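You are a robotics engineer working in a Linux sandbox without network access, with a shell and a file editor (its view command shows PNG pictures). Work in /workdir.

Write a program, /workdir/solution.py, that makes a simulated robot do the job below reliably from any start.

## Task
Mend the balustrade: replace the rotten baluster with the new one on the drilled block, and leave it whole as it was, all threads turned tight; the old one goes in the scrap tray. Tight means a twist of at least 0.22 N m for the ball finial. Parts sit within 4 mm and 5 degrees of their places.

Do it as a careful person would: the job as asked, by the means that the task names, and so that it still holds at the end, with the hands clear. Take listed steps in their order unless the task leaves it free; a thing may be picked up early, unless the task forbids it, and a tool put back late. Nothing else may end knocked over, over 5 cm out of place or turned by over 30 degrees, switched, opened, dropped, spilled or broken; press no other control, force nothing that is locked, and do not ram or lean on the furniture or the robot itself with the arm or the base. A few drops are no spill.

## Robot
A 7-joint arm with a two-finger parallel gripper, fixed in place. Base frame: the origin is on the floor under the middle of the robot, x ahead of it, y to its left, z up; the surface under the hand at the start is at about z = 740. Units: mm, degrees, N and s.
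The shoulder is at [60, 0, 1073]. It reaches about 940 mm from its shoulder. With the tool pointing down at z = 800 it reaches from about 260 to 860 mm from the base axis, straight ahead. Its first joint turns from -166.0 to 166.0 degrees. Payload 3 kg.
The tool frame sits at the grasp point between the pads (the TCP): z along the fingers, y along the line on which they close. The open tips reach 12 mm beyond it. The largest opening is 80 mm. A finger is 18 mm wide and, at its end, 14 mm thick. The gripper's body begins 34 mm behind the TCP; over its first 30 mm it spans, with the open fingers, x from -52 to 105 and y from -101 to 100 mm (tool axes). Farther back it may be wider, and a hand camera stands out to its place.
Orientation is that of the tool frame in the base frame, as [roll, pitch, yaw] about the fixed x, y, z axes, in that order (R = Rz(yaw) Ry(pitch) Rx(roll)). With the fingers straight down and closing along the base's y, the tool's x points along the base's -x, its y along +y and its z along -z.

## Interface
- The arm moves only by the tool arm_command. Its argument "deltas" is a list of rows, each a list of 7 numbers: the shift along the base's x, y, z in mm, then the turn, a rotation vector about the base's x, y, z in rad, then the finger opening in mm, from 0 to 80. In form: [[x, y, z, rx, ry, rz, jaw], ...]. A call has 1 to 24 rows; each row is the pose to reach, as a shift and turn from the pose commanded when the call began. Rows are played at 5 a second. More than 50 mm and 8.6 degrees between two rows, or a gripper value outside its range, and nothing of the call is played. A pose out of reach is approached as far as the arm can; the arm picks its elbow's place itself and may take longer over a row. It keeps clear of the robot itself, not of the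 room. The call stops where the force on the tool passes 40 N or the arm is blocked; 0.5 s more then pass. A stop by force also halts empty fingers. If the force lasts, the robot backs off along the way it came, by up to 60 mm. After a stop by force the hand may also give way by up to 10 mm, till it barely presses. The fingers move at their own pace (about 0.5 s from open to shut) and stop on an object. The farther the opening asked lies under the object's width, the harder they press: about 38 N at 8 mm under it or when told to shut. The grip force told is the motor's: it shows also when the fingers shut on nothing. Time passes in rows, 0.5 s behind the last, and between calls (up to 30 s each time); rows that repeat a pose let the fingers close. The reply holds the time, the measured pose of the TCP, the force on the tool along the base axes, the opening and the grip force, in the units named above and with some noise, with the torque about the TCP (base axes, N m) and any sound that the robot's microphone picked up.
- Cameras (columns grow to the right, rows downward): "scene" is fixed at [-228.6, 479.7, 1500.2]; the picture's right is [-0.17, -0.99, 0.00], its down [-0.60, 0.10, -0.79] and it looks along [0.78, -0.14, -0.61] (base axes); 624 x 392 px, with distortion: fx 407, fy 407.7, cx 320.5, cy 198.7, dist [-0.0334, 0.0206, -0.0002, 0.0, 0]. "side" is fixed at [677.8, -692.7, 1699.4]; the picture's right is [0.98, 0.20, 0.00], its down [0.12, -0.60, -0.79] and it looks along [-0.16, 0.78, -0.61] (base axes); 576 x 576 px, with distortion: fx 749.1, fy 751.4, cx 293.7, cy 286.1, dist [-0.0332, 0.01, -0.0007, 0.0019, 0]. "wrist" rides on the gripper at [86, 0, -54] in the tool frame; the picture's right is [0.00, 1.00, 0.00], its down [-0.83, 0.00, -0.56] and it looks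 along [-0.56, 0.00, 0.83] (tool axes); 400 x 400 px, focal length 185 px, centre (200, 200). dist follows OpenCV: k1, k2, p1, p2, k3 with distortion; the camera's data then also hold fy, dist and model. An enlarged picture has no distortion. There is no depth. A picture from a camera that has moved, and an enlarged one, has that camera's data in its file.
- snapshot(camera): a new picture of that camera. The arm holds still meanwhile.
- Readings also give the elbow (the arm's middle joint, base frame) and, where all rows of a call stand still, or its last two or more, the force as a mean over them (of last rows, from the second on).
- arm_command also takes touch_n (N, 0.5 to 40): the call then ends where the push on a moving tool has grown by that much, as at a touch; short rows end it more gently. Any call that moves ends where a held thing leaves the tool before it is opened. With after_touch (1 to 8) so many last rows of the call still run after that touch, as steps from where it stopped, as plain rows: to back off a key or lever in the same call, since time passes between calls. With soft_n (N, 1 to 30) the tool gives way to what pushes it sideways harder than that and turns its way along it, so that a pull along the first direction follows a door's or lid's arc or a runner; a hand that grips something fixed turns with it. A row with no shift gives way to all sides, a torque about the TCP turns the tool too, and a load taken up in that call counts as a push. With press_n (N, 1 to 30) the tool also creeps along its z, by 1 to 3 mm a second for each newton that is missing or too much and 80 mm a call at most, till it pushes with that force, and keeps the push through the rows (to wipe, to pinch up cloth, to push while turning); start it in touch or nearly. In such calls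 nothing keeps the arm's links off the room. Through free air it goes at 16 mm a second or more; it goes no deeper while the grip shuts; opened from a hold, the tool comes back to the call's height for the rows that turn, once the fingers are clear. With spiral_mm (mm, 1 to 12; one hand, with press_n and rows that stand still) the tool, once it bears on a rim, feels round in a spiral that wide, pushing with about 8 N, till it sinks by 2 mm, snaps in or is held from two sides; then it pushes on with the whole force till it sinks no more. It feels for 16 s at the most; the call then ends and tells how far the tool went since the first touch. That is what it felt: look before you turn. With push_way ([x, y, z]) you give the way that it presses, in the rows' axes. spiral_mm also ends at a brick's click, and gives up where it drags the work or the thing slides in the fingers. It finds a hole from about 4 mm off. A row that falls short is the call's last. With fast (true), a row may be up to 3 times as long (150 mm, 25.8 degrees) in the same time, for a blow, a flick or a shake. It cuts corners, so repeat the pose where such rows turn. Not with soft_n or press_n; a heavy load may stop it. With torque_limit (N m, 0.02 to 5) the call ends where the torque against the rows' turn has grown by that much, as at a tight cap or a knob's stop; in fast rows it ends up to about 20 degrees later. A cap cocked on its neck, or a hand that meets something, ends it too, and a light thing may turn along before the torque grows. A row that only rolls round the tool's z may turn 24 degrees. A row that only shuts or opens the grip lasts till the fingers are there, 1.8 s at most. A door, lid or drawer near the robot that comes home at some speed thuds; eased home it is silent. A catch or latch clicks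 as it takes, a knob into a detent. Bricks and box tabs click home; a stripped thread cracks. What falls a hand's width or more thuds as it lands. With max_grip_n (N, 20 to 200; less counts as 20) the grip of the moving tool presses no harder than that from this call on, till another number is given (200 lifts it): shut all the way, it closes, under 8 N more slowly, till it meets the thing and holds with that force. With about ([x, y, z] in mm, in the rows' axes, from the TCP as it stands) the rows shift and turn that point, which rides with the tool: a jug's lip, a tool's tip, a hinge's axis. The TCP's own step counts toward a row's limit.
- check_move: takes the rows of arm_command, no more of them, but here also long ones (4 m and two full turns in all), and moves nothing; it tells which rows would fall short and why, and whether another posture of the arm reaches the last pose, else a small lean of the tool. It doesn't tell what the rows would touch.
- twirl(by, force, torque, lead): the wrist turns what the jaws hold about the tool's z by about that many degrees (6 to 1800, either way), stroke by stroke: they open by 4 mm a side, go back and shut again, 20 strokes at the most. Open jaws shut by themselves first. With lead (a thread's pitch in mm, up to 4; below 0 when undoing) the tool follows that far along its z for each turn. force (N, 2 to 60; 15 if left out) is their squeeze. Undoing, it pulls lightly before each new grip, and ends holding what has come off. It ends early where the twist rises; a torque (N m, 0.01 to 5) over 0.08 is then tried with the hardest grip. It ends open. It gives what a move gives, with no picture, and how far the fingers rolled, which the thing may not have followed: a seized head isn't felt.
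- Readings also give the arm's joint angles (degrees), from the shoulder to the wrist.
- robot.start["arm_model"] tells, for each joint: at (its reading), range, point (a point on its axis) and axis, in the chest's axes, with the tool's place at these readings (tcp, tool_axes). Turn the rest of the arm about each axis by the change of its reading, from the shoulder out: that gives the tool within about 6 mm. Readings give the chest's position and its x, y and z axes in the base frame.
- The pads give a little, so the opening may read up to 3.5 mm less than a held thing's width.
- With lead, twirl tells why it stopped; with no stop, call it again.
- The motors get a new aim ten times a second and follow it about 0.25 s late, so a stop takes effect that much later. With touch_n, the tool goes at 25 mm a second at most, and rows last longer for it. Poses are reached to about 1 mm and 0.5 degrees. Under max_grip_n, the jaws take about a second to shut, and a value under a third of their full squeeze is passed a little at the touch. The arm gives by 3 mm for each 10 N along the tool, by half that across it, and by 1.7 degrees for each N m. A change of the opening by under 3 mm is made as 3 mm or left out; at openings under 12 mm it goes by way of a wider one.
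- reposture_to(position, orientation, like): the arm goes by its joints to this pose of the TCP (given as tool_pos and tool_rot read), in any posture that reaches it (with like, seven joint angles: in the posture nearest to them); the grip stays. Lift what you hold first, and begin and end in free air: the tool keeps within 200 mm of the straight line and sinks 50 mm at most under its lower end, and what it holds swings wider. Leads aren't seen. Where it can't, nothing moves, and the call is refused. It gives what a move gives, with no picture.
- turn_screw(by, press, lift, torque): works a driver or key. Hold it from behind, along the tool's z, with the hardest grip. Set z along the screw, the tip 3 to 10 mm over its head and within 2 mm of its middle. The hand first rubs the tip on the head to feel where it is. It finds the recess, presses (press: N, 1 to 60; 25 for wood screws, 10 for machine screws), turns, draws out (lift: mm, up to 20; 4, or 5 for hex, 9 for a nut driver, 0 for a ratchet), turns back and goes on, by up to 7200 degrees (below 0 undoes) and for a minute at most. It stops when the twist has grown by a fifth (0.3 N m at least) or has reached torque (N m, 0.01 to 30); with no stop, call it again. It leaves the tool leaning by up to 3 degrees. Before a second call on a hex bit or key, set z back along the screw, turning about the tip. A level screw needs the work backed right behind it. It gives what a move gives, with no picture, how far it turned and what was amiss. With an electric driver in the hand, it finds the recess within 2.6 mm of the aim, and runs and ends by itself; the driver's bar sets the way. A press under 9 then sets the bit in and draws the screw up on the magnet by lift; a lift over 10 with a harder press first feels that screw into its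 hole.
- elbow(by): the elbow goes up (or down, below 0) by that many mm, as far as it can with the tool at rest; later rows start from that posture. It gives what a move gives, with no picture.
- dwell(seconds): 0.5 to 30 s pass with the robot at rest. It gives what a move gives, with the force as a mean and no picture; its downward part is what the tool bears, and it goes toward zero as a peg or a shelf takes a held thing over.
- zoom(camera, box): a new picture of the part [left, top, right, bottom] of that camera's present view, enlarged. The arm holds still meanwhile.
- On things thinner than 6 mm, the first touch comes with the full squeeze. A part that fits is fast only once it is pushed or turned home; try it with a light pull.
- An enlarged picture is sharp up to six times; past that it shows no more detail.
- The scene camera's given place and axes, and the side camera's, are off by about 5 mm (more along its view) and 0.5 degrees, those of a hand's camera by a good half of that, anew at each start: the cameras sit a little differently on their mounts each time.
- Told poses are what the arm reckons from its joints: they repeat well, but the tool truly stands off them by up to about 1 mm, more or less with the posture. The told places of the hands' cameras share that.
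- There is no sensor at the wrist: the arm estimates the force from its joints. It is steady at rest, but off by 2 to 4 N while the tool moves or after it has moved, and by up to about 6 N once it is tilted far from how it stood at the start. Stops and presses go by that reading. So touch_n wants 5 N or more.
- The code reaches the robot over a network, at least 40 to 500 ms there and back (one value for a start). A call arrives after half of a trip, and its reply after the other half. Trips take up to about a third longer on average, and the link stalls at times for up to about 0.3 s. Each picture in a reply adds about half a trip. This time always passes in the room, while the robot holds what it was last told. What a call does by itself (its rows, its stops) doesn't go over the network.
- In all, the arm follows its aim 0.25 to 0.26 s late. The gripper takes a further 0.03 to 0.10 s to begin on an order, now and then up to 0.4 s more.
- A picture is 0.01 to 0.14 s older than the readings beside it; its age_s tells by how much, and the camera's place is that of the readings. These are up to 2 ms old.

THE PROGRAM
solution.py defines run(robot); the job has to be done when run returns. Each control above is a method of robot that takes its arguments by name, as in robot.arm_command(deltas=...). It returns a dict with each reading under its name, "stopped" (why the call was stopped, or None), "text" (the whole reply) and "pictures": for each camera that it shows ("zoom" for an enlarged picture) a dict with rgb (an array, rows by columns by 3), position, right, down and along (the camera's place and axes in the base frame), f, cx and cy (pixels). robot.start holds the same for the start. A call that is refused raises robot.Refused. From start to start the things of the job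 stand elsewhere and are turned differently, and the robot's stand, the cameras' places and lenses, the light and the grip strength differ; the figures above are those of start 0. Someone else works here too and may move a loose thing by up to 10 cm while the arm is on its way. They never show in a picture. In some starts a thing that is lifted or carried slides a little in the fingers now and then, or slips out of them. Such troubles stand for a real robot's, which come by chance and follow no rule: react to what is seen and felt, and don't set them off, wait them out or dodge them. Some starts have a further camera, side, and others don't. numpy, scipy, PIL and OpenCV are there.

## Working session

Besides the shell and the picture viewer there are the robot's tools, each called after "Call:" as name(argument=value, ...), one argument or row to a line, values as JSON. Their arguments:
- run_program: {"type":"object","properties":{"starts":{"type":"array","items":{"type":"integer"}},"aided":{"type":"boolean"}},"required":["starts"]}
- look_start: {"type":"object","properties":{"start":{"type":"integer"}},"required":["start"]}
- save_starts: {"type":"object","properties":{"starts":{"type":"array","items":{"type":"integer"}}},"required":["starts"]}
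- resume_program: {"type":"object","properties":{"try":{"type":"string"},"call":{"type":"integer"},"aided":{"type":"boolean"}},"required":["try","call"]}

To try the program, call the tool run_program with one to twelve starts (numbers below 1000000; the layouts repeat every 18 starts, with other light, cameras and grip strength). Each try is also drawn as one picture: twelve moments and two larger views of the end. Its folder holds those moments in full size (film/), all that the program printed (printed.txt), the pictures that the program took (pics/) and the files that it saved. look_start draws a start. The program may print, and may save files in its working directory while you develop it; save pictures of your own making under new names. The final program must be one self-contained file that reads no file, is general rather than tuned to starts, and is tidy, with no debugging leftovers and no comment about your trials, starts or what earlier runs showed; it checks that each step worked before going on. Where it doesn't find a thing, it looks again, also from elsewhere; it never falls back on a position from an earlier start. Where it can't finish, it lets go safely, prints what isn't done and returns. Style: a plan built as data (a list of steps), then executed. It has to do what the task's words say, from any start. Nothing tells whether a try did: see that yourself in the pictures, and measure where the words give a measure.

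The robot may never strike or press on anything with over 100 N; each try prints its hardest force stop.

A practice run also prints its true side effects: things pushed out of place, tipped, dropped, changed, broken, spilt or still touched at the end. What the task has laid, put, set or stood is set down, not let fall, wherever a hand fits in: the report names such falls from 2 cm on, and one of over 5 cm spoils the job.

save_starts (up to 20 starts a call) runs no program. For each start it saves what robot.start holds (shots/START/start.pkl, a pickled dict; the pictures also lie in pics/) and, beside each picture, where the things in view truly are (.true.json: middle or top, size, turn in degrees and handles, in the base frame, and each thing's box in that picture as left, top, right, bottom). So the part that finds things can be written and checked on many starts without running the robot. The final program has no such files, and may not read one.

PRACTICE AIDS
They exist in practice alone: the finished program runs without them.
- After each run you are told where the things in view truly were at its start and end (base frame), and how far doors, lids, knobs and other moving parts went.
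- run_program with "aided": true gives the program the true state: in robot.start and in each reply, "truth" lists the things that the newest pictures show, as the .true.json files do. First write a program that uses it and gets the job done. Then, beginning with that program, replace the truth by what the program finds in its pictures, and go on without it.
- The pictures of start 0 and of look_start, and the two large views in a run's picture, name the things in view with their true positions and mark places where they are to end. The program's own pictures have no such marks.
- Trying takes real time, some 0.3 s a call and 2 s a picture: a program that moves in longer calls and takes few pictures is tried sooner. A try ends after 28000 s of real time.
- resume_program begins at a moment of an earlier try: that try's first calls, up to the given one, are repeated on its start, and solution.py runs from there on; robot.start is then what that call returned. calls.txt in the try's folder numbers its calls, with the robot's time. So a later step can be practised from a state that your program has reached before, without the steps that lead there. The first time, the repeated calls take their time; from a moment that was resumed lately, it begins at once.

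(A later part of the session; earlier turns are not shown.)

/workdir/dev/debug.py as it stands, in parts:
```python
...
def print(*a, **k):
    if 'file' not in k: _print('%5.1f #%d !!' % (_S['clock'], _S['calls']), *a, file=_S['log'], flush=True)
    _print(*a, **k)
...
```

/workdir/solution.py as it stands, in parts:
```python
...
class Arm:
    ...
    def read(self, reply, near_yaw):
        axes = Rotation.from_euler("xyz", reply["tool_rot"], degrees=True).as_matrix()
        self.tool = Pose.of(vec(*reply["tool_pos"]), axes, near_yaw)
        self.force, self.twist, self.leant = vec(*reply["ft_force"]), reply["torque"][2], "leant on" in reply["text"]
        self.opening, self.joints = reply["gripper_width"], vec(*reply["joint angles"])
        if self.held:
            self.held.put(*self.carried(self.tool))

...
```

Call:
run_program(
  starts=[833,835,836,837,838,839,840,841,842,843,844,845],
)

```text
start 833: the program ran to its end; ended at 1065 s after 590 calls; force stops 0; side effects: none; picture: runs/121_start833/film.png
truly, at the start (base frame, mm): balustrade sill middle [584.0, 348.0, 846.0], turned -28.0 degrees; baluster middle [512.0, 386.0, 841.0], turned -28.0 degrees; baluster middle [409.0, 222.0, 829.0], turned -10.0 degrees; baluster middle [607.0, 335.0, 841.0], turned -28.0 degrees; baluster middle [655.0, 310.0, 841.0], turned -28.0 degrees; drilled rail middle [584.0, 348.0, 913.0], turned -28.0 degrees; handrail middle [584.0, 348.0, 931.0], turned -28.0 degrees; ball finial middle [464.0, 411.0, 965.0], turned -28.0 degrees; ball finial middle [703.0, 285.0, 965.0], turned -28.0 degrees; rotten baluster middle [560.0, 361.0, 841.0], turned -28.0 degrees; scrap tray top [41.0, 677.0, 744.0], turned -45.0 degrees
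truly, at the end (base frame, mm): balustrade sill middle [584.0, 349.0, 846.0], turned -28.0 degrees; baluster middle [512.0, 387.0, 841.0], turned -29.0 degrees; baluster middle [560.0, 361.0, 841.0], turned 78.0 degrees; baluster middle [607.0, 336.0, 841.0], turned -31.0 degrees; baluster middle [655.0, 310.0, 841.0], turned -29.0 degrees; drilled rail middle [583.0, 349.0, 913.0], turned -28.0 degrees; handrail middle [584.0, 348.0, 931.0], turned -28.0 degrees; ball finial middle [465.0, 412.0, 965.0], turned 83.0 degrees; ball finial middle [703.0, 285.0, 965.0], turned -101.0 degrees; rotten baluster middle [33.0, 671.0, 757.0], turned 137.0 degrees; scrap tray top [41.0, 678.0, 744.0], turned -45.0 degrees; drilled block middle [409.0, 222.0, 752.0], turned -10.0 degrees
The second finial is tight; it held 0.69 N m.
The first finial is tight; it held 0.50 N m.
The balustrade is mended.

start 835: the program ran to its end; ended at 1177 s after 559 calls; force stops 0; side effects: none; picture: runs/121_start835/film.png
truly, at the start (base frame, mm): balustrade sill middle [600.0, 488.0, 846.0], turned -70.0 degrees; baluster middle [573.0, 565.0, 841.0], turned -70.0 degrees; baluster middle [358.0, 276.0, 829.0], turned -29.0 degrees; baluster middle [609.0, 463.0, 841.0], turned -70.0 degrees; baluster middle [627.0, 412.0, 841.0], turned -70.0 degrees; drilled rail middle [600.0, 488.0, 913.0], turned -70.0 degrees; handrail middle [600.0, 488.0, 931.0], turned -70.0 degrees; ball finial middle [555.0, 615.0, 965.0], turned -70.0 degrees; ball finial middle [645.0, 361.0, 965.0], turned -70.0 degrees; rotten baluster middle [591.0, 514.0, 841.0], turned -70.0 degrees; scrap tray top [41.0, 677.0, 744.0], turned -45.0 degrees
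truly, at the end (base frame, mm): balustrade sill middle [599.0, 489.0, 846.0], turned -70.0 degrees; baluster middle [571.0, 565.0, 841.0], turned -68.0 degrees; baluster middle [589.0, 514.0, 841.0], turned -23.0 degrees; baluster middle [608.0, 463.0, 841.0], turned -71.0 degrees; baluster middle [626.0, 412.0, 841.0], turned -71.0 degrees; drilled rail middle [598.0, 489.0, 913.0], turned -70.0 degrees; handrail middle [599.0, 488.0, 931.0], turned -71.0 degrees; ball finial middle [553.0, 616.0, 965.0], turned -69.0 degrees; ball finial middle [644.0, 362.0, 965.0], turned -47.0 degrees; rotten baluster middle [38.0, 674.0, 757.0], turned 135.0 degrees; scrap tray top [41.0, 678.0, 744.0], turned -45.0 degrees; drilled block middle [358.0, 276.0, 752.0], turned -29.0 degrees
The second finial is tight; it held 0.54 N m.
The first finial is tight; it held 0.63 N m.
The balustrade is mended.

start 836: the program ran to its end; ended at 1338 s after 644 calls; force stops 0; side effects: none; picture: runs/121_start836/film.png
truly, at the start (base frame, mm): balustrade sill middle [715.0, 324.0, 846.0], turned -88.0 degrees; baluster middle [713.0, 405.0, 841.0], turned -88.0 degrees; baluster middle [533.0, 134.0, 829.0], turned -11.0 degrees; baluster middle [716.0, 297.0, 841.0], turned -88.0 degrees; baluster middle [718.0, 243.0, 841.0], turned -88.0 degrees; drilled rail middle [715.0, 324.0, 913.0], turned -88.0 degrees; handrail middle [715.0, 324.0, 931.0], turned -88.0 degrees; ball finial middle [711.0, 459.0, 965.0], turned -88.0 degrees; ball finial middle [720.0, 189.0, 965.0], turned -88.0 degrees; rotten baluster middle [715.0, 351.0, 841.0], turned -88.0 degrees; scrap tray top [253.0, 536.0, 744.0], turned -45.0 degrees; drilled block middle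 [533.0, 134.0, 752.0], turned -11.0 degrees
truly, at the end (base frame, mm): balustrade sill middle [717.0, 324.0, 846.0], turned -88.0 degrees; baluster middle [714.0, 405.0, 841.0], turned -85.0 degrees; baluster middle [716.0, 350.0, 841.0], turned -145.0 degrees; baluster middle [717.0, 297.0, 841.0], turned -100.0 degrees; baluster middle [719.0, 243.0, 841.0], turned -89.0 degrees; drilled rail middle [716.0, 323.0, 913.0], turned -88.0 degrees; handrail middle [716.0, 324.0, 931.0], turned -88.0 degrees; ball finial middle [713.0, 459.0, 965.0], turned 142.0 degrees; ball finial middle [720.0, 189.0, 965.0], turned 21.0 degrees; rotten baluster middle [248.0, 533.0, 757.0], turned -45.0 degrees; scrap tray top [253.0, 536.0, 744.0], turned -45.0 degrees; drilled block middle [533.0, 134.0, 752.0], turned -11.0 degrees
put the new baluster in: the new baluster slipped out
The second finial is tight; it held 0.34 N m.
The first finial is tight; it held 0.50 N m.
The balustrade is mended.

start 837: the program ran to its end; ended at 924 s after 512 calls; force stops 0; side effects: none; picture: runs/121_start837/film.png
truly, at the start (base frame, mm): balustrade sill middle [671.0, 356.0, 846.0], turned -54.0 degrees; baluster middle [624.0, 422.0, 841.0], turned -54.0 degrees; baluster middle [409.0, 327.0, 829.0], turned -57.0 degrees; baluster middle [687.0, 335.0, 841.0], turned -54.0 degrees; baluster middle [719.0, 291.0, 841.0], turned -54.0 degrees; drilled rail middle [671.0, 356.0, 913.0], turned -54.0 degrees; handrail middle [671.0, 356.0, 931.0], turned -54.0 degrees; ball finial middle [592.0, 465.0, 965.0], turned -54.0 degrees; ball finial middle [751.0, 248.0, 965.0], turned -54.0 degrees; rotten baluster middle [655.0, 378.0, 841.0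], turned -54.0 degrees; scrap tray top [183.0, 748.0, 744.0], turned -45.0 degrees
truly, at the end (base frame, mm): balustrade sill middle [671.0, 358.0, 846.0], turned -54.0 degrees; baluster middle [624.0, 423.0, 841.0], turned -54.0 degrees; baluster middle [655.0, 379.0, 841.0], turned -94.0 degrees; baluster middle [688.0, 336.0, 841.0], turned -54.0 degrees; baluster middle [719.0, 292.0, 841.0], turned -54.0 degrees; drilled rail middle [672.0, 358.0, 913.0], turned -54.0 degrees; handrail middle [671.0, 358.0, 931.0], turned -54.0 degrees; ball finial middle [591.0, 466.0, 965.0], turned -164.0 degrees; ball finial middle [751.0, 249.0, 965.0], turned 175.0 degrees; rotten baluster middle [180.0, 748.0, 757.0], turned 135.0 degrees; scrap tray top [183.0, 748.0, 744.0], turned -45.0 degrees
The second finial is tight; it held 0.71 N m.
The first finial is tight; it held 0.33 N m.
The balustrade is mended.

start 838: the program ran to its end; ended at 1607 s after 671 calls; force stops 0; side effects: none; picture: runs/121_start838/film.png
truly, at the start (base frame, mm): balustrade sill middle [803.0, 238.0, 846.0], turned -71.0 degrees; baluster middle [777.0, 315.0, 841.0], turned -71.0 degrees; baluster middle [595.0, 37.0, 829.0], turned -79.0 degrees; baluster middle [812.0, 212.0, 841.0], turned -71.0 degrees; baluster middle [829.0, 161.0, 841.0], turned -71.0 degrees; drilled rail middle [803.0, 238.0, 913.0], turned -71.0 degrees; handrail middle [803.0, 238.0, 931.0], turned -71.0 degrees; ball finial middle [760.0, 366.0, 965.0], turned -71.0 degrees; ball finial middle [846.0, 110.0, 965.0], turned -71.0 degrees; rotten baluster middle [795.0, 263.0, 841.0], turned -71.0 degrees; scrap tray top [431.0, 332.0, 744.0], turned -176.0 degrees
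truly, at the end (base frame, mm): balustrade sill middle [803.0, 238.0, 846.0], turned -71.0 degrees; baluster middle [777.0, 315.0, 841.0], turned -72.0 degrees; baluster middle [794.0, 264.0, 841.0], turned -4.0 degrees; baluster middle [812.0, 213.0, 841.0], turned -72.0 degrees; baluster middle [829.0, 161.0, 841.0], turned -72.0 degrees; drilled rail middle [803.0, 237.0, 913.0], turned -72.0 degrees; handrail middle [803.0, 237.0, 931.0], turned -72.0 degrees; ball finial middle [760.0, 366.0, 965.0], turned 143.0 degrees; ball finial middle [846.0, 110.0, 965.0], turned 49.0 degrees; rotten baluster middle [433.0, 327.0, 757.0], turned 4.0 degrees; scrap tray top [431.0, 332.0, 744.0], turned -176.0 degrees
The second finial is tight; it held 0.55 N m.
The first finial is tight; it held 0.60 N m.
The balustrade is mended.

start 839: the program ran to its end; ended at 1123 s after 552 calls; force stops 1, the hardest at 40 N; side effects: none; picture: runs/121_start839/film.png
truly, at the start (base frame, mm): balustrade sill middle [670.0, -227.0, 846.0], turned -46.0 degrees; baluster middle [614.0, -169.0, 841.0], turned -46.0 degrees; baluster middle [585.0, -516.0, 829.0], turned -61.0 degrees; baluster middle [689.0, -247.0, 841.0], turned -46.0 degrees; baluster middle [726.0, -286.0, 841.0], turned -46.0 degrees; drilled rail middle [670.0, -227.0, 913.0], turned -46.0 degrees; handrail middle [670.0, -227.0, 931.0], turned -46.0 degrees; ball finial middle [577.0, -130.0, 965.0], turned -46.0 degrees; ball finial middle [763.0, -325.0, 965.0], turned -46.0 degrees; rotten baluster middle [651.0, -208.0, 841.0], turned -46.0 degrees; scrap tray top [608.0, 100.0, 744.0], turned -90.0 degrees
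truly, at the end (base frame, mm): balustrade sill middle [670.0, -228.0, 846.0], turned -46.0 degrees; baluster middle [614.0, -170.0, 841.0], turned -46.0 degrees; baluster middle [651.0, -209.0, 841.0], turned 88.0 degrees; baluster middle [689.0, -248.0, 841.0], turned -46.0 degrees; baluster middle [726.0, -287.0, 841.0], turned -46.0 degrees; drilled rail middle [670.0, -228.0, 913.0], turned -46.0 degrees; handrail middle [670.0, -229.0, 931.0], turned -46.0 degrees; ball finial middle [577.0, -131.0, 965.0], turned -134.0 degrees; ball finial middle [763.0, -326.0, 965.0], turned 57.0 degrees; rotten baluster middle [612.0, 103.0, 757.0], turned 89.0 degrees; scrap tray top [608.0, 100.0, 744.0], turned -90.0 degrees
The second finial is tight; it held 0.68 N m.
The first finial is tight; it held 0.61 N m.
The balustrade is mended.

start 840: the program ran to its end; ended at 1009 s after 522 calls; force stops 0; side effects: none; picture: runs/121_start840/film.png
truly, at the start (base frame, mm): balustrade sill middle [516.0, 411.0, 846.0], turned -75.0 degrees; baluster middle [495.0, 490.0, 841.0], turned -75.0 degrees; baluster middle [721.0, 227.0, 829.0], turned -67.0 degrees; baluster middle [523.0, 385.0, 841.0], turned -75.0 degrees; baluster middle [537.0, 333.0, 841.0], turned -75.0 degrees; drilled rail middle [516.0, 411.0, 913.0], turned -75.0 degrees; handrail middle [516.0, 411.0, 931.0], turned -75.0 degrees; ball finial middle [481.0, 542.0, 965.0], turned -75.0 degrees; ball finial middle [551.0, 281.0, 965.0], turned -75.0 degrees; rotten baluster middle [509.0, 437.0, 841.0], turned -75.0 degrees; scrap tray top [289.0, 571.0, 744.0], turned -45.0 degrees
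truly, at the end (base frame, mm): balustrade sill middle [516.0, 410.0, 846.0], turned -75.0 degrees; baluster middle [495.0, 488.0, 841.0], turned -75.0 degrees; baluster middle [509.0, 436.0, 841.0], turned -11.0 degrees; baluster middle [523.0, 384.0, 841.0], turned -75.0 degrees; baluster middle [537.0, 332.0, 841.0], turned -75.0 degrees; drilled rail middle [516.0, 411.0, 913.0], turned -75.0 degrees; handrail middle [516.0, 410.0, 931.0], turned -75.0 degrees; ball finial middle [481.0, 540.0, 965.0], turned 29.0 degrees; ball finial middle [551.0, 280.0, 965.0], turned 154.0 degrees; rotten baluster middle [284.0, 568.0, 757.0], turned 135.0 degrees; scrap tray top [289.0, 572.0, 744.0], turned -45.0 degrees
The second finial is tight; it held 0.70 N m.
The first finial is tight; it held 0.70 N m.
The balustrade is mended.

start 841: the program ran to its end; ended at 1527 s after 784 calls; force stops 0; side effects: none; picture: runs/121_start841/film.png
truly, at the start (base frame, mm): balustrade sill middle [814.0, 149.0, 846.0], turned -118.0 degrees; baluster middle [852.0, 221.0, 841.0], turned -118.0 degrees; baluster middle [596.0, 176.0, 829.0], turned -55.0 degrees; baluster middle [801.0, 126.0, 841.0], turned -118.0 degrees; baluster middle [775.0, 78.0, 841.0], turned -118.0 degrees; drilled rail middle [814.0, 149.0, 913.0], turned -118.0 degrees; handrail middle [814.0, 149.0, 931.0], turned -118.0 degrees; ball finial middle [877.0, 268.0, 965.0], turned -118.0 degrees; ball finial middle [750.0, 30.0, 965.0], turned -118.0 degrees; rotten baluster middle [826.0, 173.0, 841.0], turned -118.0 degrees; scrap tray top [450.0, 303.0, 744.0], turned 127.0 degrees
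truly, at the end (base frame, mm): balustrade sill middle [813.0, 150.0, 846.0], turned -118.0 degrees; baluster middle [850.0, 222.0, 841.0], turned -118.0 degrees; baluster middle [825.0, 174.0, 841.0], turned -17.0 degrees; baluster middle [800.0, 126.0, 841.0], turned -107.0 degrees; baluster middle [775.0, 78.0, 841.0], turned -119.0 degrees; drilled rail middle [813.0, 150.0, 913.0], turned -118.0 degrees; handrail middle [812.0, 150.0, 931.0], turned -118.0 degrees; ball finial middle [875.0, 270.0, 965.0], turned 71.0 degrees; ball finial middle [750.0, 31.0, 965.0], turned -107.0 degrees; rotten baluster middle [454.0, 307.0, 757.0], turned -51.0 degrees; scrap tray top [450.0, 302.0, 744.0], turned 127.0 degrees
lift the handrail off: the handrail slipped out
The second finial is tight; it held 0.45 N m.
The first finial is tight; it held 0.48 N m.
The balustrade is mended.

start 842: the program ran to its end; ended at 905 s after 488 calls; force stops 0; side effects: none; picture: runs/121_start842/film.png
truly, at the start (base frame, mm): balustrade sill middle [536.0, 243.0, 846.0], turned 4.0 degrees; baluster middle [456.0, 237.0, 841.0], turned 4.0 degrees; baluster middle [675.0, -28.0, 829.0], turned -70.0 degrees; baluster middle [563.0, 245.0, 841.0], turned 4.0 degrees; baluster middle [617.0, 249.0, 841.0], turned 4.0 degrees; drilled rail middle [536.0, 243.0, 913.0], turned 4.0 degrees; handrail middle [536.0, 243.0, 931.0], turned 4.0 degrees; ball finial middle [402.0, 233.0, 965.0], turned 4.0 degrees; ball finial middle [671.0, 253.0, 965.0], turned 4.0 degrees; rotten baluster middle [509.0, 241.0, 841.0], turned 4.0 degrees; scrap tray top [324.0, 465.0, 744.0], turned -45.0 degrees
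truly, at the end (base frame, mm): balustrade sill middle [535.0, 243.0, 846.0], turned 4.0 degrees; baluster middle [454.0, 237.0, 841.0], turned 4.0 degrees; baluster middle [508.0, 241.0, 841.0], turned -33.0 degrees; baluster middle [562.0, 244.0, 841.0], turned 4.0 degrees; baluster middle [615.0, 248.0, 841.0], turned 4.0 degrees; drilled rail middle [535.0, 242.0, 913.0], turned 4.0 degrees; handrail middle [535.0, 242.0, 931.0], turned 4.0 degrees; ball finial middle [400.0, 233.0, 965.0], turned 132.0 degrees; ball finial middle [669.0, 252.0, 965.0], turned -111.0 degrees; rotten baluster middle [322.0, 457.0, 757.0], turned 138.0 degrees; scrap tray top [324.0, 466.0, 744.0], turned -45.0 degrees
The second finial is tight; it held 0.42 N m.
The first finial is tight; it held 0.42 N m.
The balustrade is mended.

start 843: the program ran to its end; ended at 943 s after 528 calls; force stops 0; side effects: none; picture: runs/121_start843/film.png
truly, at the start (base frame, mm): balustrade sill middle [220.0, -451.0, 846.0], turned -85.0 degrees; baluster middle [213.0, -371.0, 841.0], turned -85.0 degrees; baluster middle [109.0, -619.0, 829.0], turned -143.0 degrees; baluster middle [223.0, -478.0, 841.0], turned -85.0 degrees; baluster middle [227.0, -532.0, 841.0], turned -85.0 degrees; drilled rail middle [220.0, -451.0, 913.0], turned -85.0 degrees; handrail middle [220.0, -451.0, 931.0], turned -85.0 degrees; ball finial middle [209.0, -317.0, 965.0], turned -85.0 degrees; ball finial middle [232.0, -586.0, 965.0], turned -85.0 degrees; rotten baluster middle [218.0, -425.0, 841.0], turned -85.0 degrees; scrap tray top [395.0, -253.0, 744.0], turned -135.0 degrees
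truly, at the end (base frame, mm): balustrade sill middle [220.0, -450.0, 846.0], turned -86.0 degrees; baluster middle [214.0, -370.0, 841.0], turned -86.0 degrees; baluster middle [218.0, -423.0, 841.0], turned -172.0 degrees; baluster middle [222.0, -477.0, 841.0], turned -86.0 degrees; baluster middle [226.0, -531.0, 841.0], turned -86.0 degrees; drilled rail middle [221.0, -450.0, 913.0], turned -86.0 degrees; handrail middle [221.0, -451.0, 931.0], turned -86.0 degrees; ball finial middle [210.0, -316.0, 965.0], turned 18.0 degrees; ball finial middle [230.0, -585.0, 965.0], turned -161.0 degrees; rotten baluster middle [400.0, -257.0, 757.0], turned -135.0 degrees; scrap tray top [395.0, -253.0, 744.0], turned -135.0 degrees
The second finial is tight; it held 0.52 N m.
The first finial is tight; it held 0.43 N m.
The balustrade is mended.

start 844: the program ran to its end; ended at 1027 s after 543 calls; force stops 0; side effects: none; picture: runs/121_start844/film.png
truly, at the start (base frame, mm): balustrade sill middle [587.0, 380.0, 846.0], turned -105.0 degrees; baluster middle [608.0, 458.0, 841.0], turned -105.0 degrees; baluster middle [751.0, 48.0, 829.0], turned -62.0 degrees; baluster middle [580.0, 353.0, 841.0], turned -105.0 degrees; baluster middle [566.0, 301.0, 841.0], turned -105.0 degrees; drilled rail middle [587.0, 380.0, 913.0], turned -105.0 degrees; handrail middle [587.0, 380.0, 931.0], turned -105.0 degrees; ball finial middle [622.0, 510.0, 965.0], turned -105.0 degrees; ball finial middle [552.0, 249.0, 965.0], turned -105.0 degrees; rotten baluster middle [594.0, 406.0, 841.0], turned -105.0 degrees; scrap tray top [395.0, 536.0, 744.0], turned -45.0 degrees
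truly, at the end (base frame, mm): balustrade sill middle [587.0, 379.0, 846.0], turned -105.0 degrees; baluster middle [608.0, 457.0, 841.0], turned -105.0 degrees; baluster middle [594.0, 405.0, 841.0], turned -21.0 degrees; baluster middle [580.0, 353.0, 841.0], turned -105.0 degrees; baluster middle [566.0, 301.0, 841.0], turned -105.0 degrees; drilled rail middle [587.0, 379.0, 913.0], turned -105.0 degrees; handrail middle [587.0, 380.0, 931.0], turned -105.0 degrees; ball finial middle [622.0, 510.0, 965.0], turned -160.0 degrees; ball finial middle [552.0, 249.0, 965.0], turned 29.0 degrees; rotten baluster middle [389.0, 533.0, 757.0], turned 136.0 degrees; scrap tray top [395.0, 536.0, 744.0], turned -45.0 degrees
unscrew the second finial: the arm was stopped (the pose was not reached)
The second finial is tight; it held 0.35 N m.
The first finial is tight; it held 0.75 N m.
The balustrade is mended.

start 845: the program ran to its end; ended at 1149 s after 661 calls; force stops 0; side effects: none; picture: runs/121_start845/film.png
truly, at the start (base frame, mm): balustrade sill middle [491.0, 189.0, 846.0], turned -47.0 degrees; baluster middle [435.0, 248.0, 841.0], turned -47.0 degrees; baluster middle [746.0, 67.0, 829.0], turned -26.0 degrees; baluster middle [509.0, 169.0, 841.0], turned -47.0 degrees; baluster middle [546.0, 129.0, 841.0], turned -47.0 degrees; drilled rail middle [491.0, 189.0, 913.0], turned -47.0 degrees; handrail middle [491.0, 189.0, 931.0], turned -47.0 degrees; ball finial middle [398.0, 287.0, 965.0], turned -47.0 degrees; ball finial middle [583.0, 90.0, 965.0], turned -47.0 degrees; rotten baluster middle [472.0, 208.0, 841.0], turned -47.0 degrees; scrap tray top [288.0, 430.0, 744.0], turned -45.0 degrees
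truly, at the end (base frame, mm): balustrade sill middle [491.0, 188.0, 846.0], turned -47.0 degrees; baluster middle [435.0, 247.0, 841.0], turned -47.0 degrees; baluster middle [472.0, 208.0, 841.0], turned 51.0 degrees; baluster middle [509.0, 169.0, 841.0], turned -47.0 degrees; baluster middle [546.0, 130.0, 841.0], turned -47.0 degrees; drilled rail middle [491.0, 189.0, 913.0], turned -47.0 degrees; handrail middle [490.0, 188.0, 931.0], turned -46.0 degrees; ball finial middle [398.0, 287.0, 965.0], turned 178.0 degrees; ball finial middle [583.0, 90.0, 965.0], turned 145.0 degrees; rotten baluster middle [280.0, 428.0, 757.0], turned 137.0 degrees; scrap tray top [289.0, 430.0, 744.0], turned -45.0 degrees
The second finial is tight; it held 0.52 N m.
The first finial is tight; it held 0.42 N m.
The balustrade is mended.
```

```bash
cd /workdir && md5sum solution.py dev/final_e.py && python3 - <<'E'
import cv2, glob, numpy as np
ims=[]
for d in sorted(glob.glob('runs/121_*')):
    im=cv2.imread(d+'/film.png'); f=sorted(glob.glob(d+'/film/*'))
    t=im[400:600,960:1280].copy() if im.shape[1]==1280 else im
    last=[x for x in f if x.endswith(('.png','.jpg'))][-1]
    t=cv2.imread(last); t=cv2.resize(t,(480,int(480*t.shape[0]/t.shape[1])))[:302]
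    t=cv2.copyMakeBorder(t,0,302-t.shape[0],0,0,cv2.BORDER_CONSTANT)
    cv2.putText(t,d[-3:]+' '+last.split('/')[-1],(4,16),0,0.5,(0,255,255),1); ims.append(t)
cv2.imwrite('dev/end121.png',np.vstack([np.hstack(ims[i:i+3]) for i in range(0,12,3)]))
E
ls runs/121_start839/film | tr '\n' ' '; awk '{t=$2; if (t-p>6 && $4=="arm_command") print $0, "dt", t-p; p=t}' runs/121_start839/calls.txt | head -30
```

```text
687f85c2a173d0008cb32afc190d1b23  solution.py
687f85c2a173d0008cb32afc190d1b23  dev/final_e.py
00_0s.png 01_45s.png 02_79s.png 03_119s.png 04_179s.png 05_251s.png 06_387s.png 07_544s.png 08_715s.png 09_837s.png 10_982s.png 11_1123s.png 1 7.2 s arm_command dt 7.2
9 27.8 s arm_command dt 6.6
15 44.5 s arm_command dt 8.2
219 502.1 s arm_command dt 7.2
222 511.7 s arm_command dt 6.2
248 560.0 s arm_command dt 6.2
499 1039.1 s arm_command dt 6.2
503 1052.9 s arm_command dt 6.4
```

View /workdir/dev/end121.png

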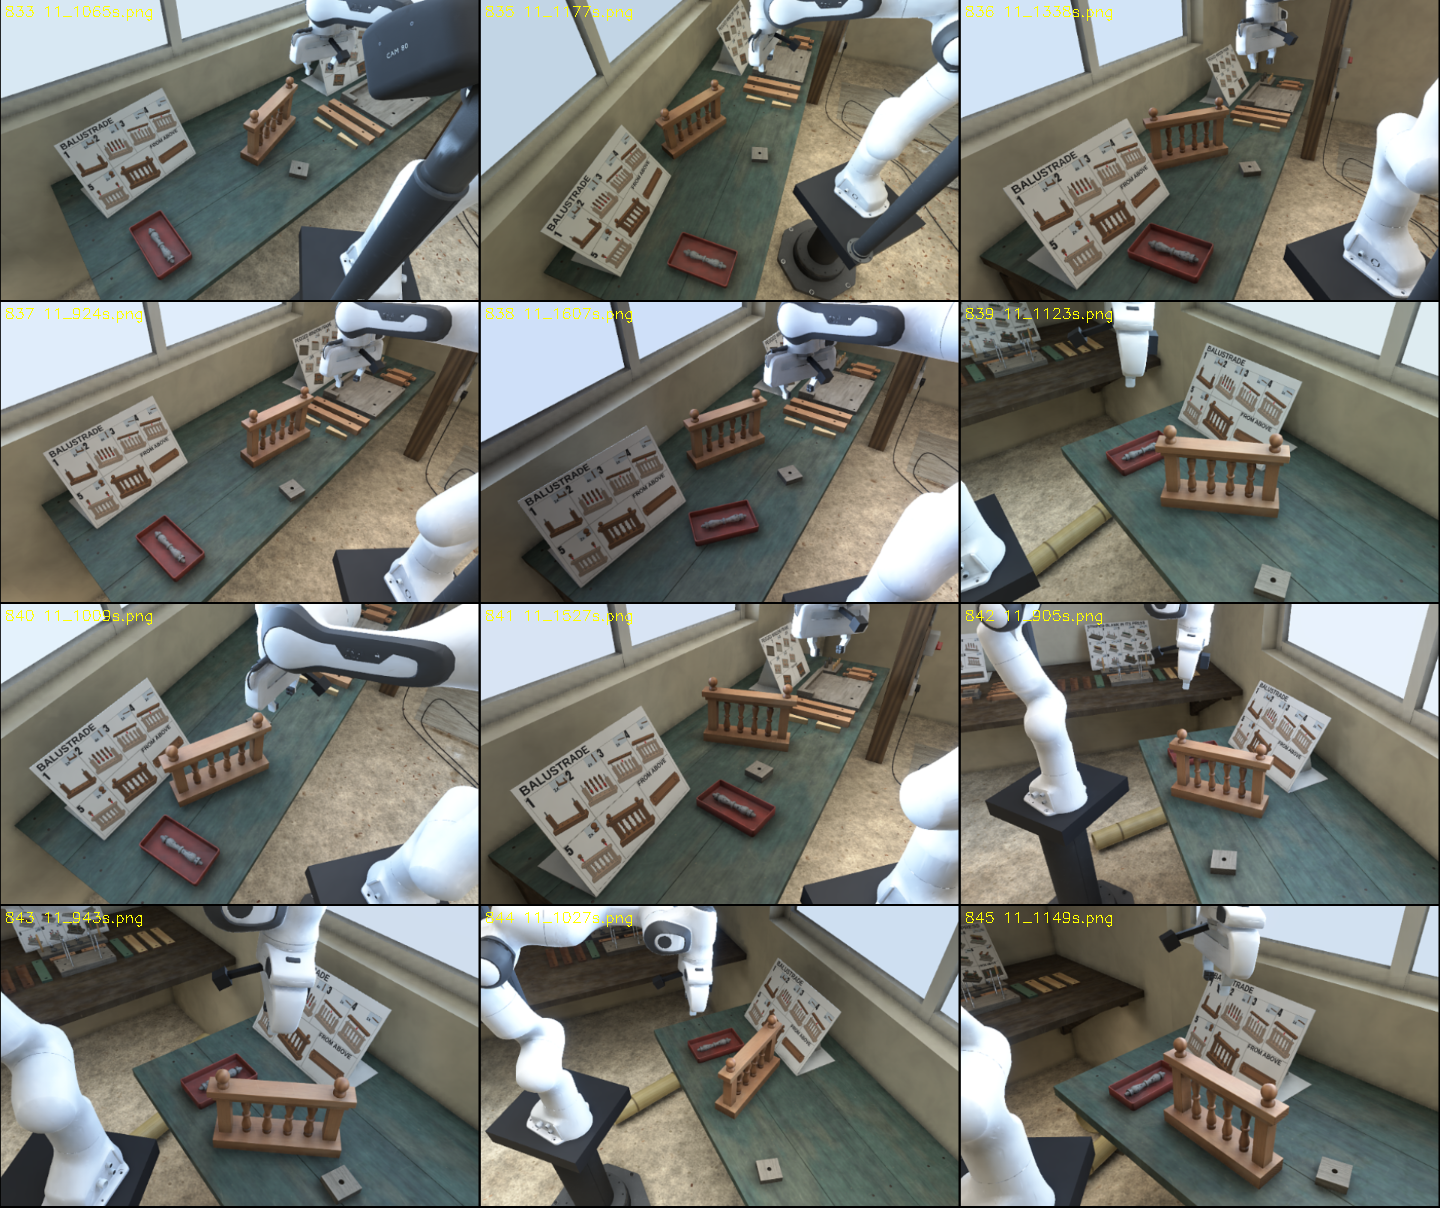

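Call:
run_program(
  starts=[846,847,848,849,850,852],
)

```text
start 846: the program ran to its end; ended at 967 s after 509 calls; force stops 0; side effects: none; picture: runs/122_start846/film.png
truly, at the start (base frame, mm): balustrade sill middle [675.0, 327.0, 846.0], turned -48.0 degrees; baluster middle [621.0, 387.0, 841.0], turned -48.0 degrees; baluster middle [727.0, 102.0, 829.0], turned -20.0 degrees; baluster middle [693.0, 307.0, 841.0], turned -48.0 degrees; baluster middle [730.0, 267.0, 841.0], turned -48.0 degrees; drilled rail middle [675.0, 327.0, 913.0], turned -48.0 degrees; handrail middle [675.0, 327.0, 931.0], turned -48.0 degrees; ball finial middle [585.0, 427.0, 965.0], turned -48.0 degrees; ball finial middle [766.0, 227.0, 965.0], turned -48.0 degrees; rotten baluster middle [657.0, 347.0, 841.0], turned -48.0 degrees; scrap tray top [324.0, 536.0, 744.0], turned -45.0 degrees
truly, at the end (base frame, mm): balustrade sill middle [673.0, 328.0, 846.0], turned -48.0 degrees; baluster middle [619.0, 388.0, 841.0], turned -48.0 degrees; baluster middle [655.0, 348.0, 841.0], turned -47.0 degrees; baluster middle [691.0, 308.0, 841.0], turned -48.0 degrees; baluster middle [727.0, 268.0, 841.0], turned -48.0 degrees; drilled rail middle [673.0, 329.0, 913.0], turned -48.0 degrees; handrail middle [674.0, 329.0, 931.0], turned -48.0 degrees; ball finial middle [583.0, 428.0, 965.0], turned -123.0 degrees; ball finial middle [764.0, 228.0, 965.0], turned -87.0 degrees; rotten baluster middle [323.0, 536.0, 757.0], turned -45.0 degrees; scrap tray top [324.0, 537.0, 744.0], turned -45.0 degrees
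The second finial is tight; it held 0.51 N m.
The first finial is tight; it held 0.47 N m.
The balustrade is mended.

start 847: the program ran to its end; ended at 1428 s after 628 calls; force stops 0; side effects: none; picture: runs/122_start847/film.png
truly, at the start (base frame, mm): balustrade sill middle [782.0, 310.0, 846.0], turned -61.0 degrees; baluster middle [743.0, 381.0, 841.0], turned -61.0 degrees; baluster middle [522.0, 147.0, 829.0], turned -54.0 degrees; baluster middle [796.0, 287.0, 841.0], turned -61.0 degrees; baluster middle [822.0, 239.0, 841.0], turned -61.0 degrees; drilled rail middle [782.0, 310.0, 913.0], turned -61.0 degrees; handrail middle [782.0, 310.0, 931.0], turned -61.0 degrees; ball finial middle [716.0, 428.0, 965.0], turned -61.0 degrees; ball finial middle [848.0, 192.0, 965.0], turned -61.0 degrees; rotten baluster middle [769.0, 334.0, 841.0], turned -61.0 degrees; scrap tray top [452.0, 442.0, 744.0], turned -26.0 degrees
truly, at the end (base frame, mm): balustrade sill middle [783.0, 309.0, 846.0], turned -61.0 degrees; baluster middle [744.0, 380.0, 841.0], turned -61.0 degrees; baluster middle [770.0, 333.0, 841.0], turned 13.0 degrees; baluster middle [796.0, 285.0, 841.0], turned -61.0 degrees; baluster middle [822.0, 238.0, 841.0], turned -61.0 degrees; drilled rail middle [783.0, 309.0, 913.0], turned -61.0 degrees; handrail middle [784.0, 309.0, 931.0], turned -61.0 degrees; ball finial middle [718.0, 427.0, 965.0], turned -155.0 degrees; ball finial middle [849.0, 191.0, 965.0], turned -137.0 degrees; rotten baluster middle [452.0, 440.0, 757.0], turned -26.0 degrees; scrap tray top [453.0, 443.0, 744.0], turned -26.0 degrees; drilled block middle [522.0, 147.0, 752.0], turned -54.0 degrees
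The second finial is tight; it held 0.61 N m.
The first finial is tight; it held 0.35 N m.
The balustrade is mended.

start 848: the program ran to its end; ended at 1502 s after 701 calls; force stops 0; side effects: none; picture: runs/122_start848/film.png
truly, at the start (base frame, mm): balustrade sill middle [727.0, 185.0, 846.0], turned -24.0 degrees; baluster middle [653.0, 217.0, 841.0], turned -24.0 degrees; baluster middle [599.0, 42.0, 829.0], turned -67.0 degrees; baluster middle [752.0, 174.0, 841.0], turned -24.0 degrees; baluster middle [801.0, 152.0, 841.0], turned -24.0 degrees; drilled rail middle [727.0, 185.0, 913.0], turned -24.0 degrees; handrail middle [727.0, 185.0, 931.0], turned -24.0 degrees; ball finial middle [603.0, 239.0, 965.0], turned -24.0 degrees; ball finial middle [851.0, 131.0, 965.0], turned -24.0 degrees; rotten baluster middle [702.0, 196.0, 841.0], turned -24.0 degrees; scrap tray top [359.0, 430.0, 744.0], turned -45.0 degrees
truly, at the end (base frame, mm): balustrade sill middle [727.0, 185.0, 846.0], turned -24.0 degrees; baluster middle [653.0, 217.0, 841.0], turned -24.0 degrees; baluster middle [702.0, 196.0, 841.0], turned 55.0 degrees; baluster middle [751.0, 174.0, 841.0], turned -24.0 degrees; baluster middle [801.0, 152.0, 841.0], turned -24.0 degrees; drilled rail middle [727.0, 185.0, 913.0], turned -24.0 degrees; handrail middle [727.0, 184.0, 931.0], turned -23.0 degrees; ball finial middle [603.0, 239.0, 965.0], turned 82.0 degrees; ball finial middle [850.0, 131.0, 965.0], turned -159.0 degrees; rotten baluster middle [363.0, 436.0, 757.0], turned -45.0 degrees; scrap tray top [359.0, 430.0, 744.0], turned -45.0 degrees
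The second finial is tight; it held 0.33 N m.
The first finial is tight; it held 0.45 N m.
The balustrade is mended.

start 849: the program ran to its end; ended at 969 s after 498 calls; force stops 0; side effects: none; picture: runs/122_start849/film.png
truly, at the start (base frame, mm): balustrade sill middle [467.0, 552.0, 846.0], turned -32.0 degrees; baluster middle [398.0, 595.0, 841.0], turned -32.0 degrees; baluster middle [246.0, 514.0, 829.0], turned -65.0 degrees; baluster middle [489.0, 538.0, 841.0], turned -32.0 degrees; baluster middle [535.0, 509.0, 841.0], turned -32.0 degrees; drilled rail middle [467.0, 552.0, 913.0], turned -32.0 degrees; handrail middle [467.0, 552.0, 931.0], turned -32.0 degrees; ball finial middle [352.0, 623.0, 965.0], turned -32.0 degrees; ball finial middle [581.0, 480.0, 965.0], turned -32.0 degrees; rotten baluster middle [444.0, 566.0, 841.0], turned -32.0 degrees; scrap tray top [79.0, 720.0, 744.0], turned 138.0 degrees
truly, at the end (base frame, mm): balustrade sill middle [465.0, 553.0, 846.0], turned -32.0 degrees; baluster middle [397.0, 595.0, 841.0], turned -32.0 degrees; baluster middle [442.0, 567.0, 841.0], turned -47.0 degrees; baluster middle [488.0, 538.0, 841.0], turned -32.0 degrees; baluster middle [534.0, 510.0, 841.0], turned -32.0 degrees; drilled rail middle [465.0, 552.0, 913.0], turned -32.0 degrees; handrail middle [466.0, 552.0, 931.0], turned -32.0 degrees; ball finial middle [350.0, 624.0, 965.0], turned 175.0 degrees; ball finial middle [580.0, 481.0, 965.0], turned 80.0 degrees; rotten baluster middle [73.0, 716.0, 757.0], turned 138.0 degrees; scrap tray top [80.0, 720.0, 744.0], turned 138.0 degrees
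The second finial is tight; it held 0.36 N m.
The first finial is tight; it held 0.54 N m.
The balustrade is mended.

start 850: the program ran to its end; ended at 1091 s after 578 calls; force stops 0; side effects: none; picture: runs/122_start850/film.png
truly, at the start (base frame, mm): balustrade sill middle [582.0, -368.0, 846.0], turned -81.0 degrees; baluster middle [570.0, -288.0, 841.0], turned -81.0 degrees; baluster middle [380.0, -298.0, 829.0], turned -53.0 degrees; baluster middle [586.0, -395.0, 841.0], turned -81.0 degrees; baluster middle [594.0, -448.0, 841.0], turned -81.0 degrees; drilled rail middle [582.0, -368.0, 913.0], turned -81.0 degrees; handrail middle [582.0, -368.0, 931.0], turned -81.0 degrees; ball finial middle [562.0, -235.0, 965.0], turned -81.0 degrees; ball finial middle [602.0, -502.0, 965.0], turned -81.0 degrees; rotten baluster middle [578.0, -342.0, 841.0], turned -81.0 degrees; scrap tray top [458.0, 150.0, 744.0], turned -90.0 degrees; drilled block middle [380.0, -298.0, 752.0], turned -53.0 degrees
truly, at the end (base frame, mm): balustrade sill middle [582.0, -369.0, 846.0], turned -82.0 degrees; baluster middle [570.0, -289.0, 841.0], turned -82.0 degrees; baluster middle [578.0, -342.0, 841.0], turned 58.0 degrees; baluster middle [586.0, -396.0, 841.0], turned -82.0 degrees; baluster middle [594.0, -449.0, 841.0], turned -82.0 degrees; drilled rail middle [582.0, -368.0, 913.0], turned -82.0 degrees; handrail middle [583.0, -368.0, 931.0], turned -82.0 degrees; ball finial middle [562.0, -235.0, 965.0], turned 28.0 degrees; ball finial middle [601.0, -503.0, 965.0], turned 169.0 degrees; rotten baluster middle [459.0, 150.0, 757.0], turned 90.0 degrees; scrap tray top [458.0, 150.0, 744.0], turned -90.0 degrees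; drilled block middle [380.0, -298.0, 752.0], turned -53.0 degrees
The second finial is tight; it held 0.68 N m.
The first finial is tight; it held 0.42 N m.
The balustrade is mended.

start 852: the program ran to its end; ended at 1195 s after 589 calls; force stops 0; side effects: none; picture: runs/122_start852/film.png
truly, at the start (base frame, mm): balustrade sill middle [692.0, 330.0, 846.0], turned -16.0 degrees; baluster middle [614.0, 352.0, 841.0], turned -16.0 degrees; baluster middle [505.0, 138.0, 829.0], turned -71.0 degrees; baluster middle [718.0, 322.0, 841.0], turned -16.0 degrees; baluster middle [770.0, 307.0, 841.0], turned -16.0 degrees; drilled rail middle [692.0, 330.0, 913.0], turned -16.0 degrees; handrail middle [692.0, 330.0, 931.0], turned -16.0 degrees; ball finial middle [563.0, 367.0, 965.0], turned -16.0 degrees; ball finial middle [822.0, 292.0, 965.0], turned -16.0 degrees; rotten baluster middle [666.0, 337.0, 841.0], turned -16.0 degrees; scrap tray top [253.0, 536.0, 744.0], turned -45.0 degrees
truly, at the end (base frame, mm): balustrade sill middle [693.0, 329.0, 846.0], turned -16.0 degrees; baluster middle [615.0, 351.0, 841.0], turned -17.0 degrees; baluster middle [667.0, 337.0, 841.0], turned 44.0 degrees; baluster middle [719.0, 322.0, 841.0], turned -16.0 degrees; baluster middle [771.0, 308.0, 841.0], turned -16.0 degrees; drilled rail middle [693.0, 330.0, 913.0], turned -16.0 degrees; handrail middle [693.0, 329.0, 931.0], turned -16.0 degrees; ball finial middle [563.0, 365.0, 965.0], turned -95.0 degrees; ball finial middle [823.0, 293.0, 965.0], turned -69.0 degrees; rotten baluster middle [248.0, 532.0, 757.0], turned 135.0 degrees; scrap tray top [253.0, 536.0, 744.0], turned -45.0 degrees; drilled block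 middle [505.0, 138.0, 752.0], turned -71.0 degrees
The second finial is tight; it held 0.48 N m.
The first finial is tight; it held 0.49 N m.
The balustrade is mended.
```

```bash
cd /workdir && md5sum solution.py && python3 - <<'E'
import ast, re, collections
s = open('solution.py').read(); t = ast.parse(s)
words = collections.Counter(re.findall(r'\w+', s))
names = [n.name for n in ast.walk(t) if isinstance(n, (ast.FunctionDef, ast.ClassDef))]
names += [x.id for n in t.body if isinstance(n, ast.Assign) for g in n.targets for x in ast.walk(g) if isinstance(x, ast.Name)]
names += [(a.asname or a.name) for n in t.body if isinstance(n, (ast.Import, ast.ImportFrom)) for a in n.names]
print('used once:', [n for n in names if words[n] < 2]); print(len(s.splitlines()), 'lines')
E
grep -n -i "print(\|debug\|trial\|todo\|start [0-9]\|earlier run" solution.py; head -20 solution.py
```

```text
687f85c2a173d0008cb32afc190d1b23  solution.py
used once: []
2202 lines
1985:                print(f"The {finial.name} is tight; it held {twist:.2f} N m.")
2188:        print(f"{title}: {trouble}")
2200:            print("Not done: " + "; ".join(entry[0] for entry in PLAN[number:]))
2202:    print("The balustrade is mended.")
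"""Mends a balustrade: takes it apart, swaps its rotten baluster for the new one and screws it together again.

Each thing is found by fitting a model of its outline to the pictures. The steps stand in PLAN, at the end.
"""
import copy
import functools
import itertools
import math

import cv2
import numpy as np
from scipy import ndimage
from scipy.spatial import cKDTree
from scipy.spatial.transform import Rotation

# ---------------------------------------------------------------- geometry

UP = np.array([0.0, 0.0, 1.0])
TOOL_DOWN = np.diag([-1.0, 1.0, -1.0])
SHOULDER = np.array([60.0, 0.0, 1073.0])
```

```bash
cd /workdir && md5sum solution.py dev/final_e.py runs/122_start852/solution.py && python3 - <<'E'
import cv2, glob, numpy as np
ims=[]
for d in sorted(glob.glob('runs/122_*')):
    t=cv2.imread(sorted(glob.glob(d+'/film/*.png'))[-1]); t=cv2.resize(t,(480,int(480*t.shape[0]/t.shape[1])))[:302]
    t=cv2.copyMakeBorder(t,0,302-t.shape[0],0,0,cv2.BORDER_CONSTANT)
    cv2.putText(t,d[-3:],(4,16),0,0.5,(0,0,255),1); ims.append(t)
cv2.imwrite('dev/end122.png',np.vstack([np.hstack(ims[i:i+3]) for i in range(0,6,3)]))
E
cat runs/12[12]_*/printed.txt | grep -o "held [0-9.]*" | sort | sed -n '1p;$p'; grep -v "is tight\|is mended" runs/12[12]_*/printed.txt
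```

```text
687f85c2a173d0008cb32afc190d1b23  solution.py
687f85c2a173d0008cb32afc190d1b23  dev/final_e.py
687f85c2a173d0008cb32afc190d1b23  runs/122_start852/solution.py
held 0.33
held 0.75
runs/121_start836/printed.txt:put the new baluster in: the new baluster slipped out
runs/121_start841/printed.txt:lift the handrail off: the handrail slipped out
runs/121_start844/printed.txt:unscrew the second finial: the arm was stopped (the pose was not reached)
```

View /workdir/dev/end122.png

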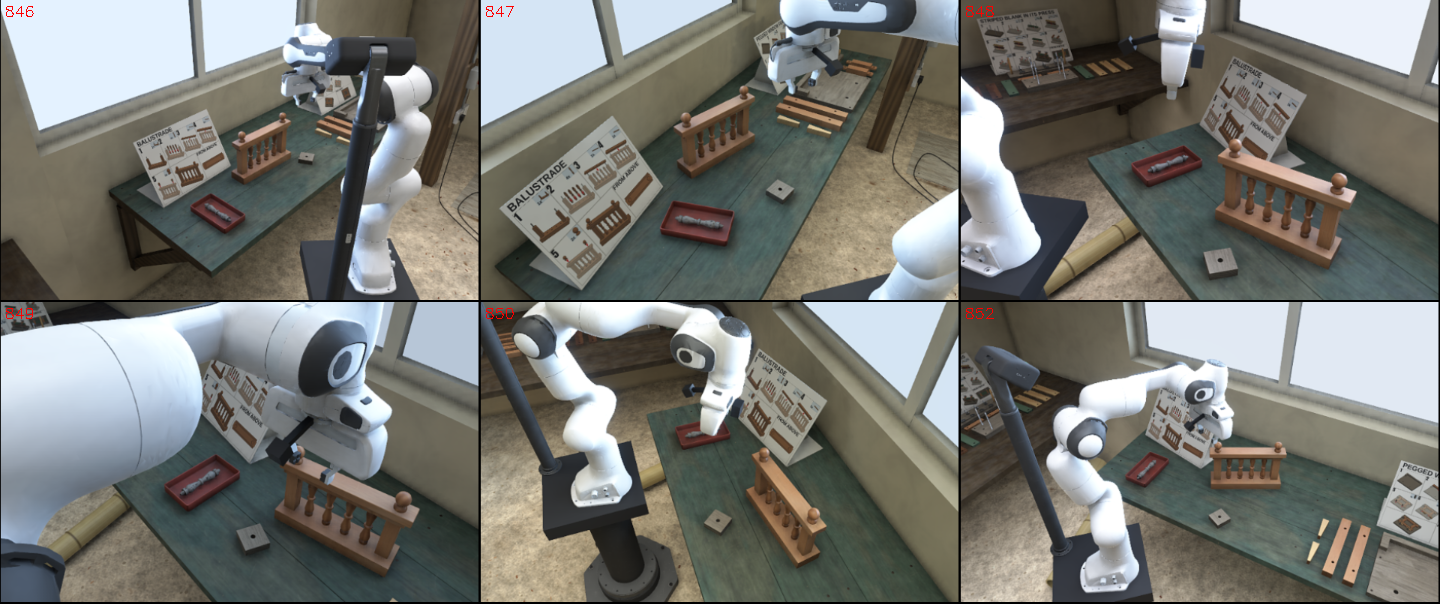

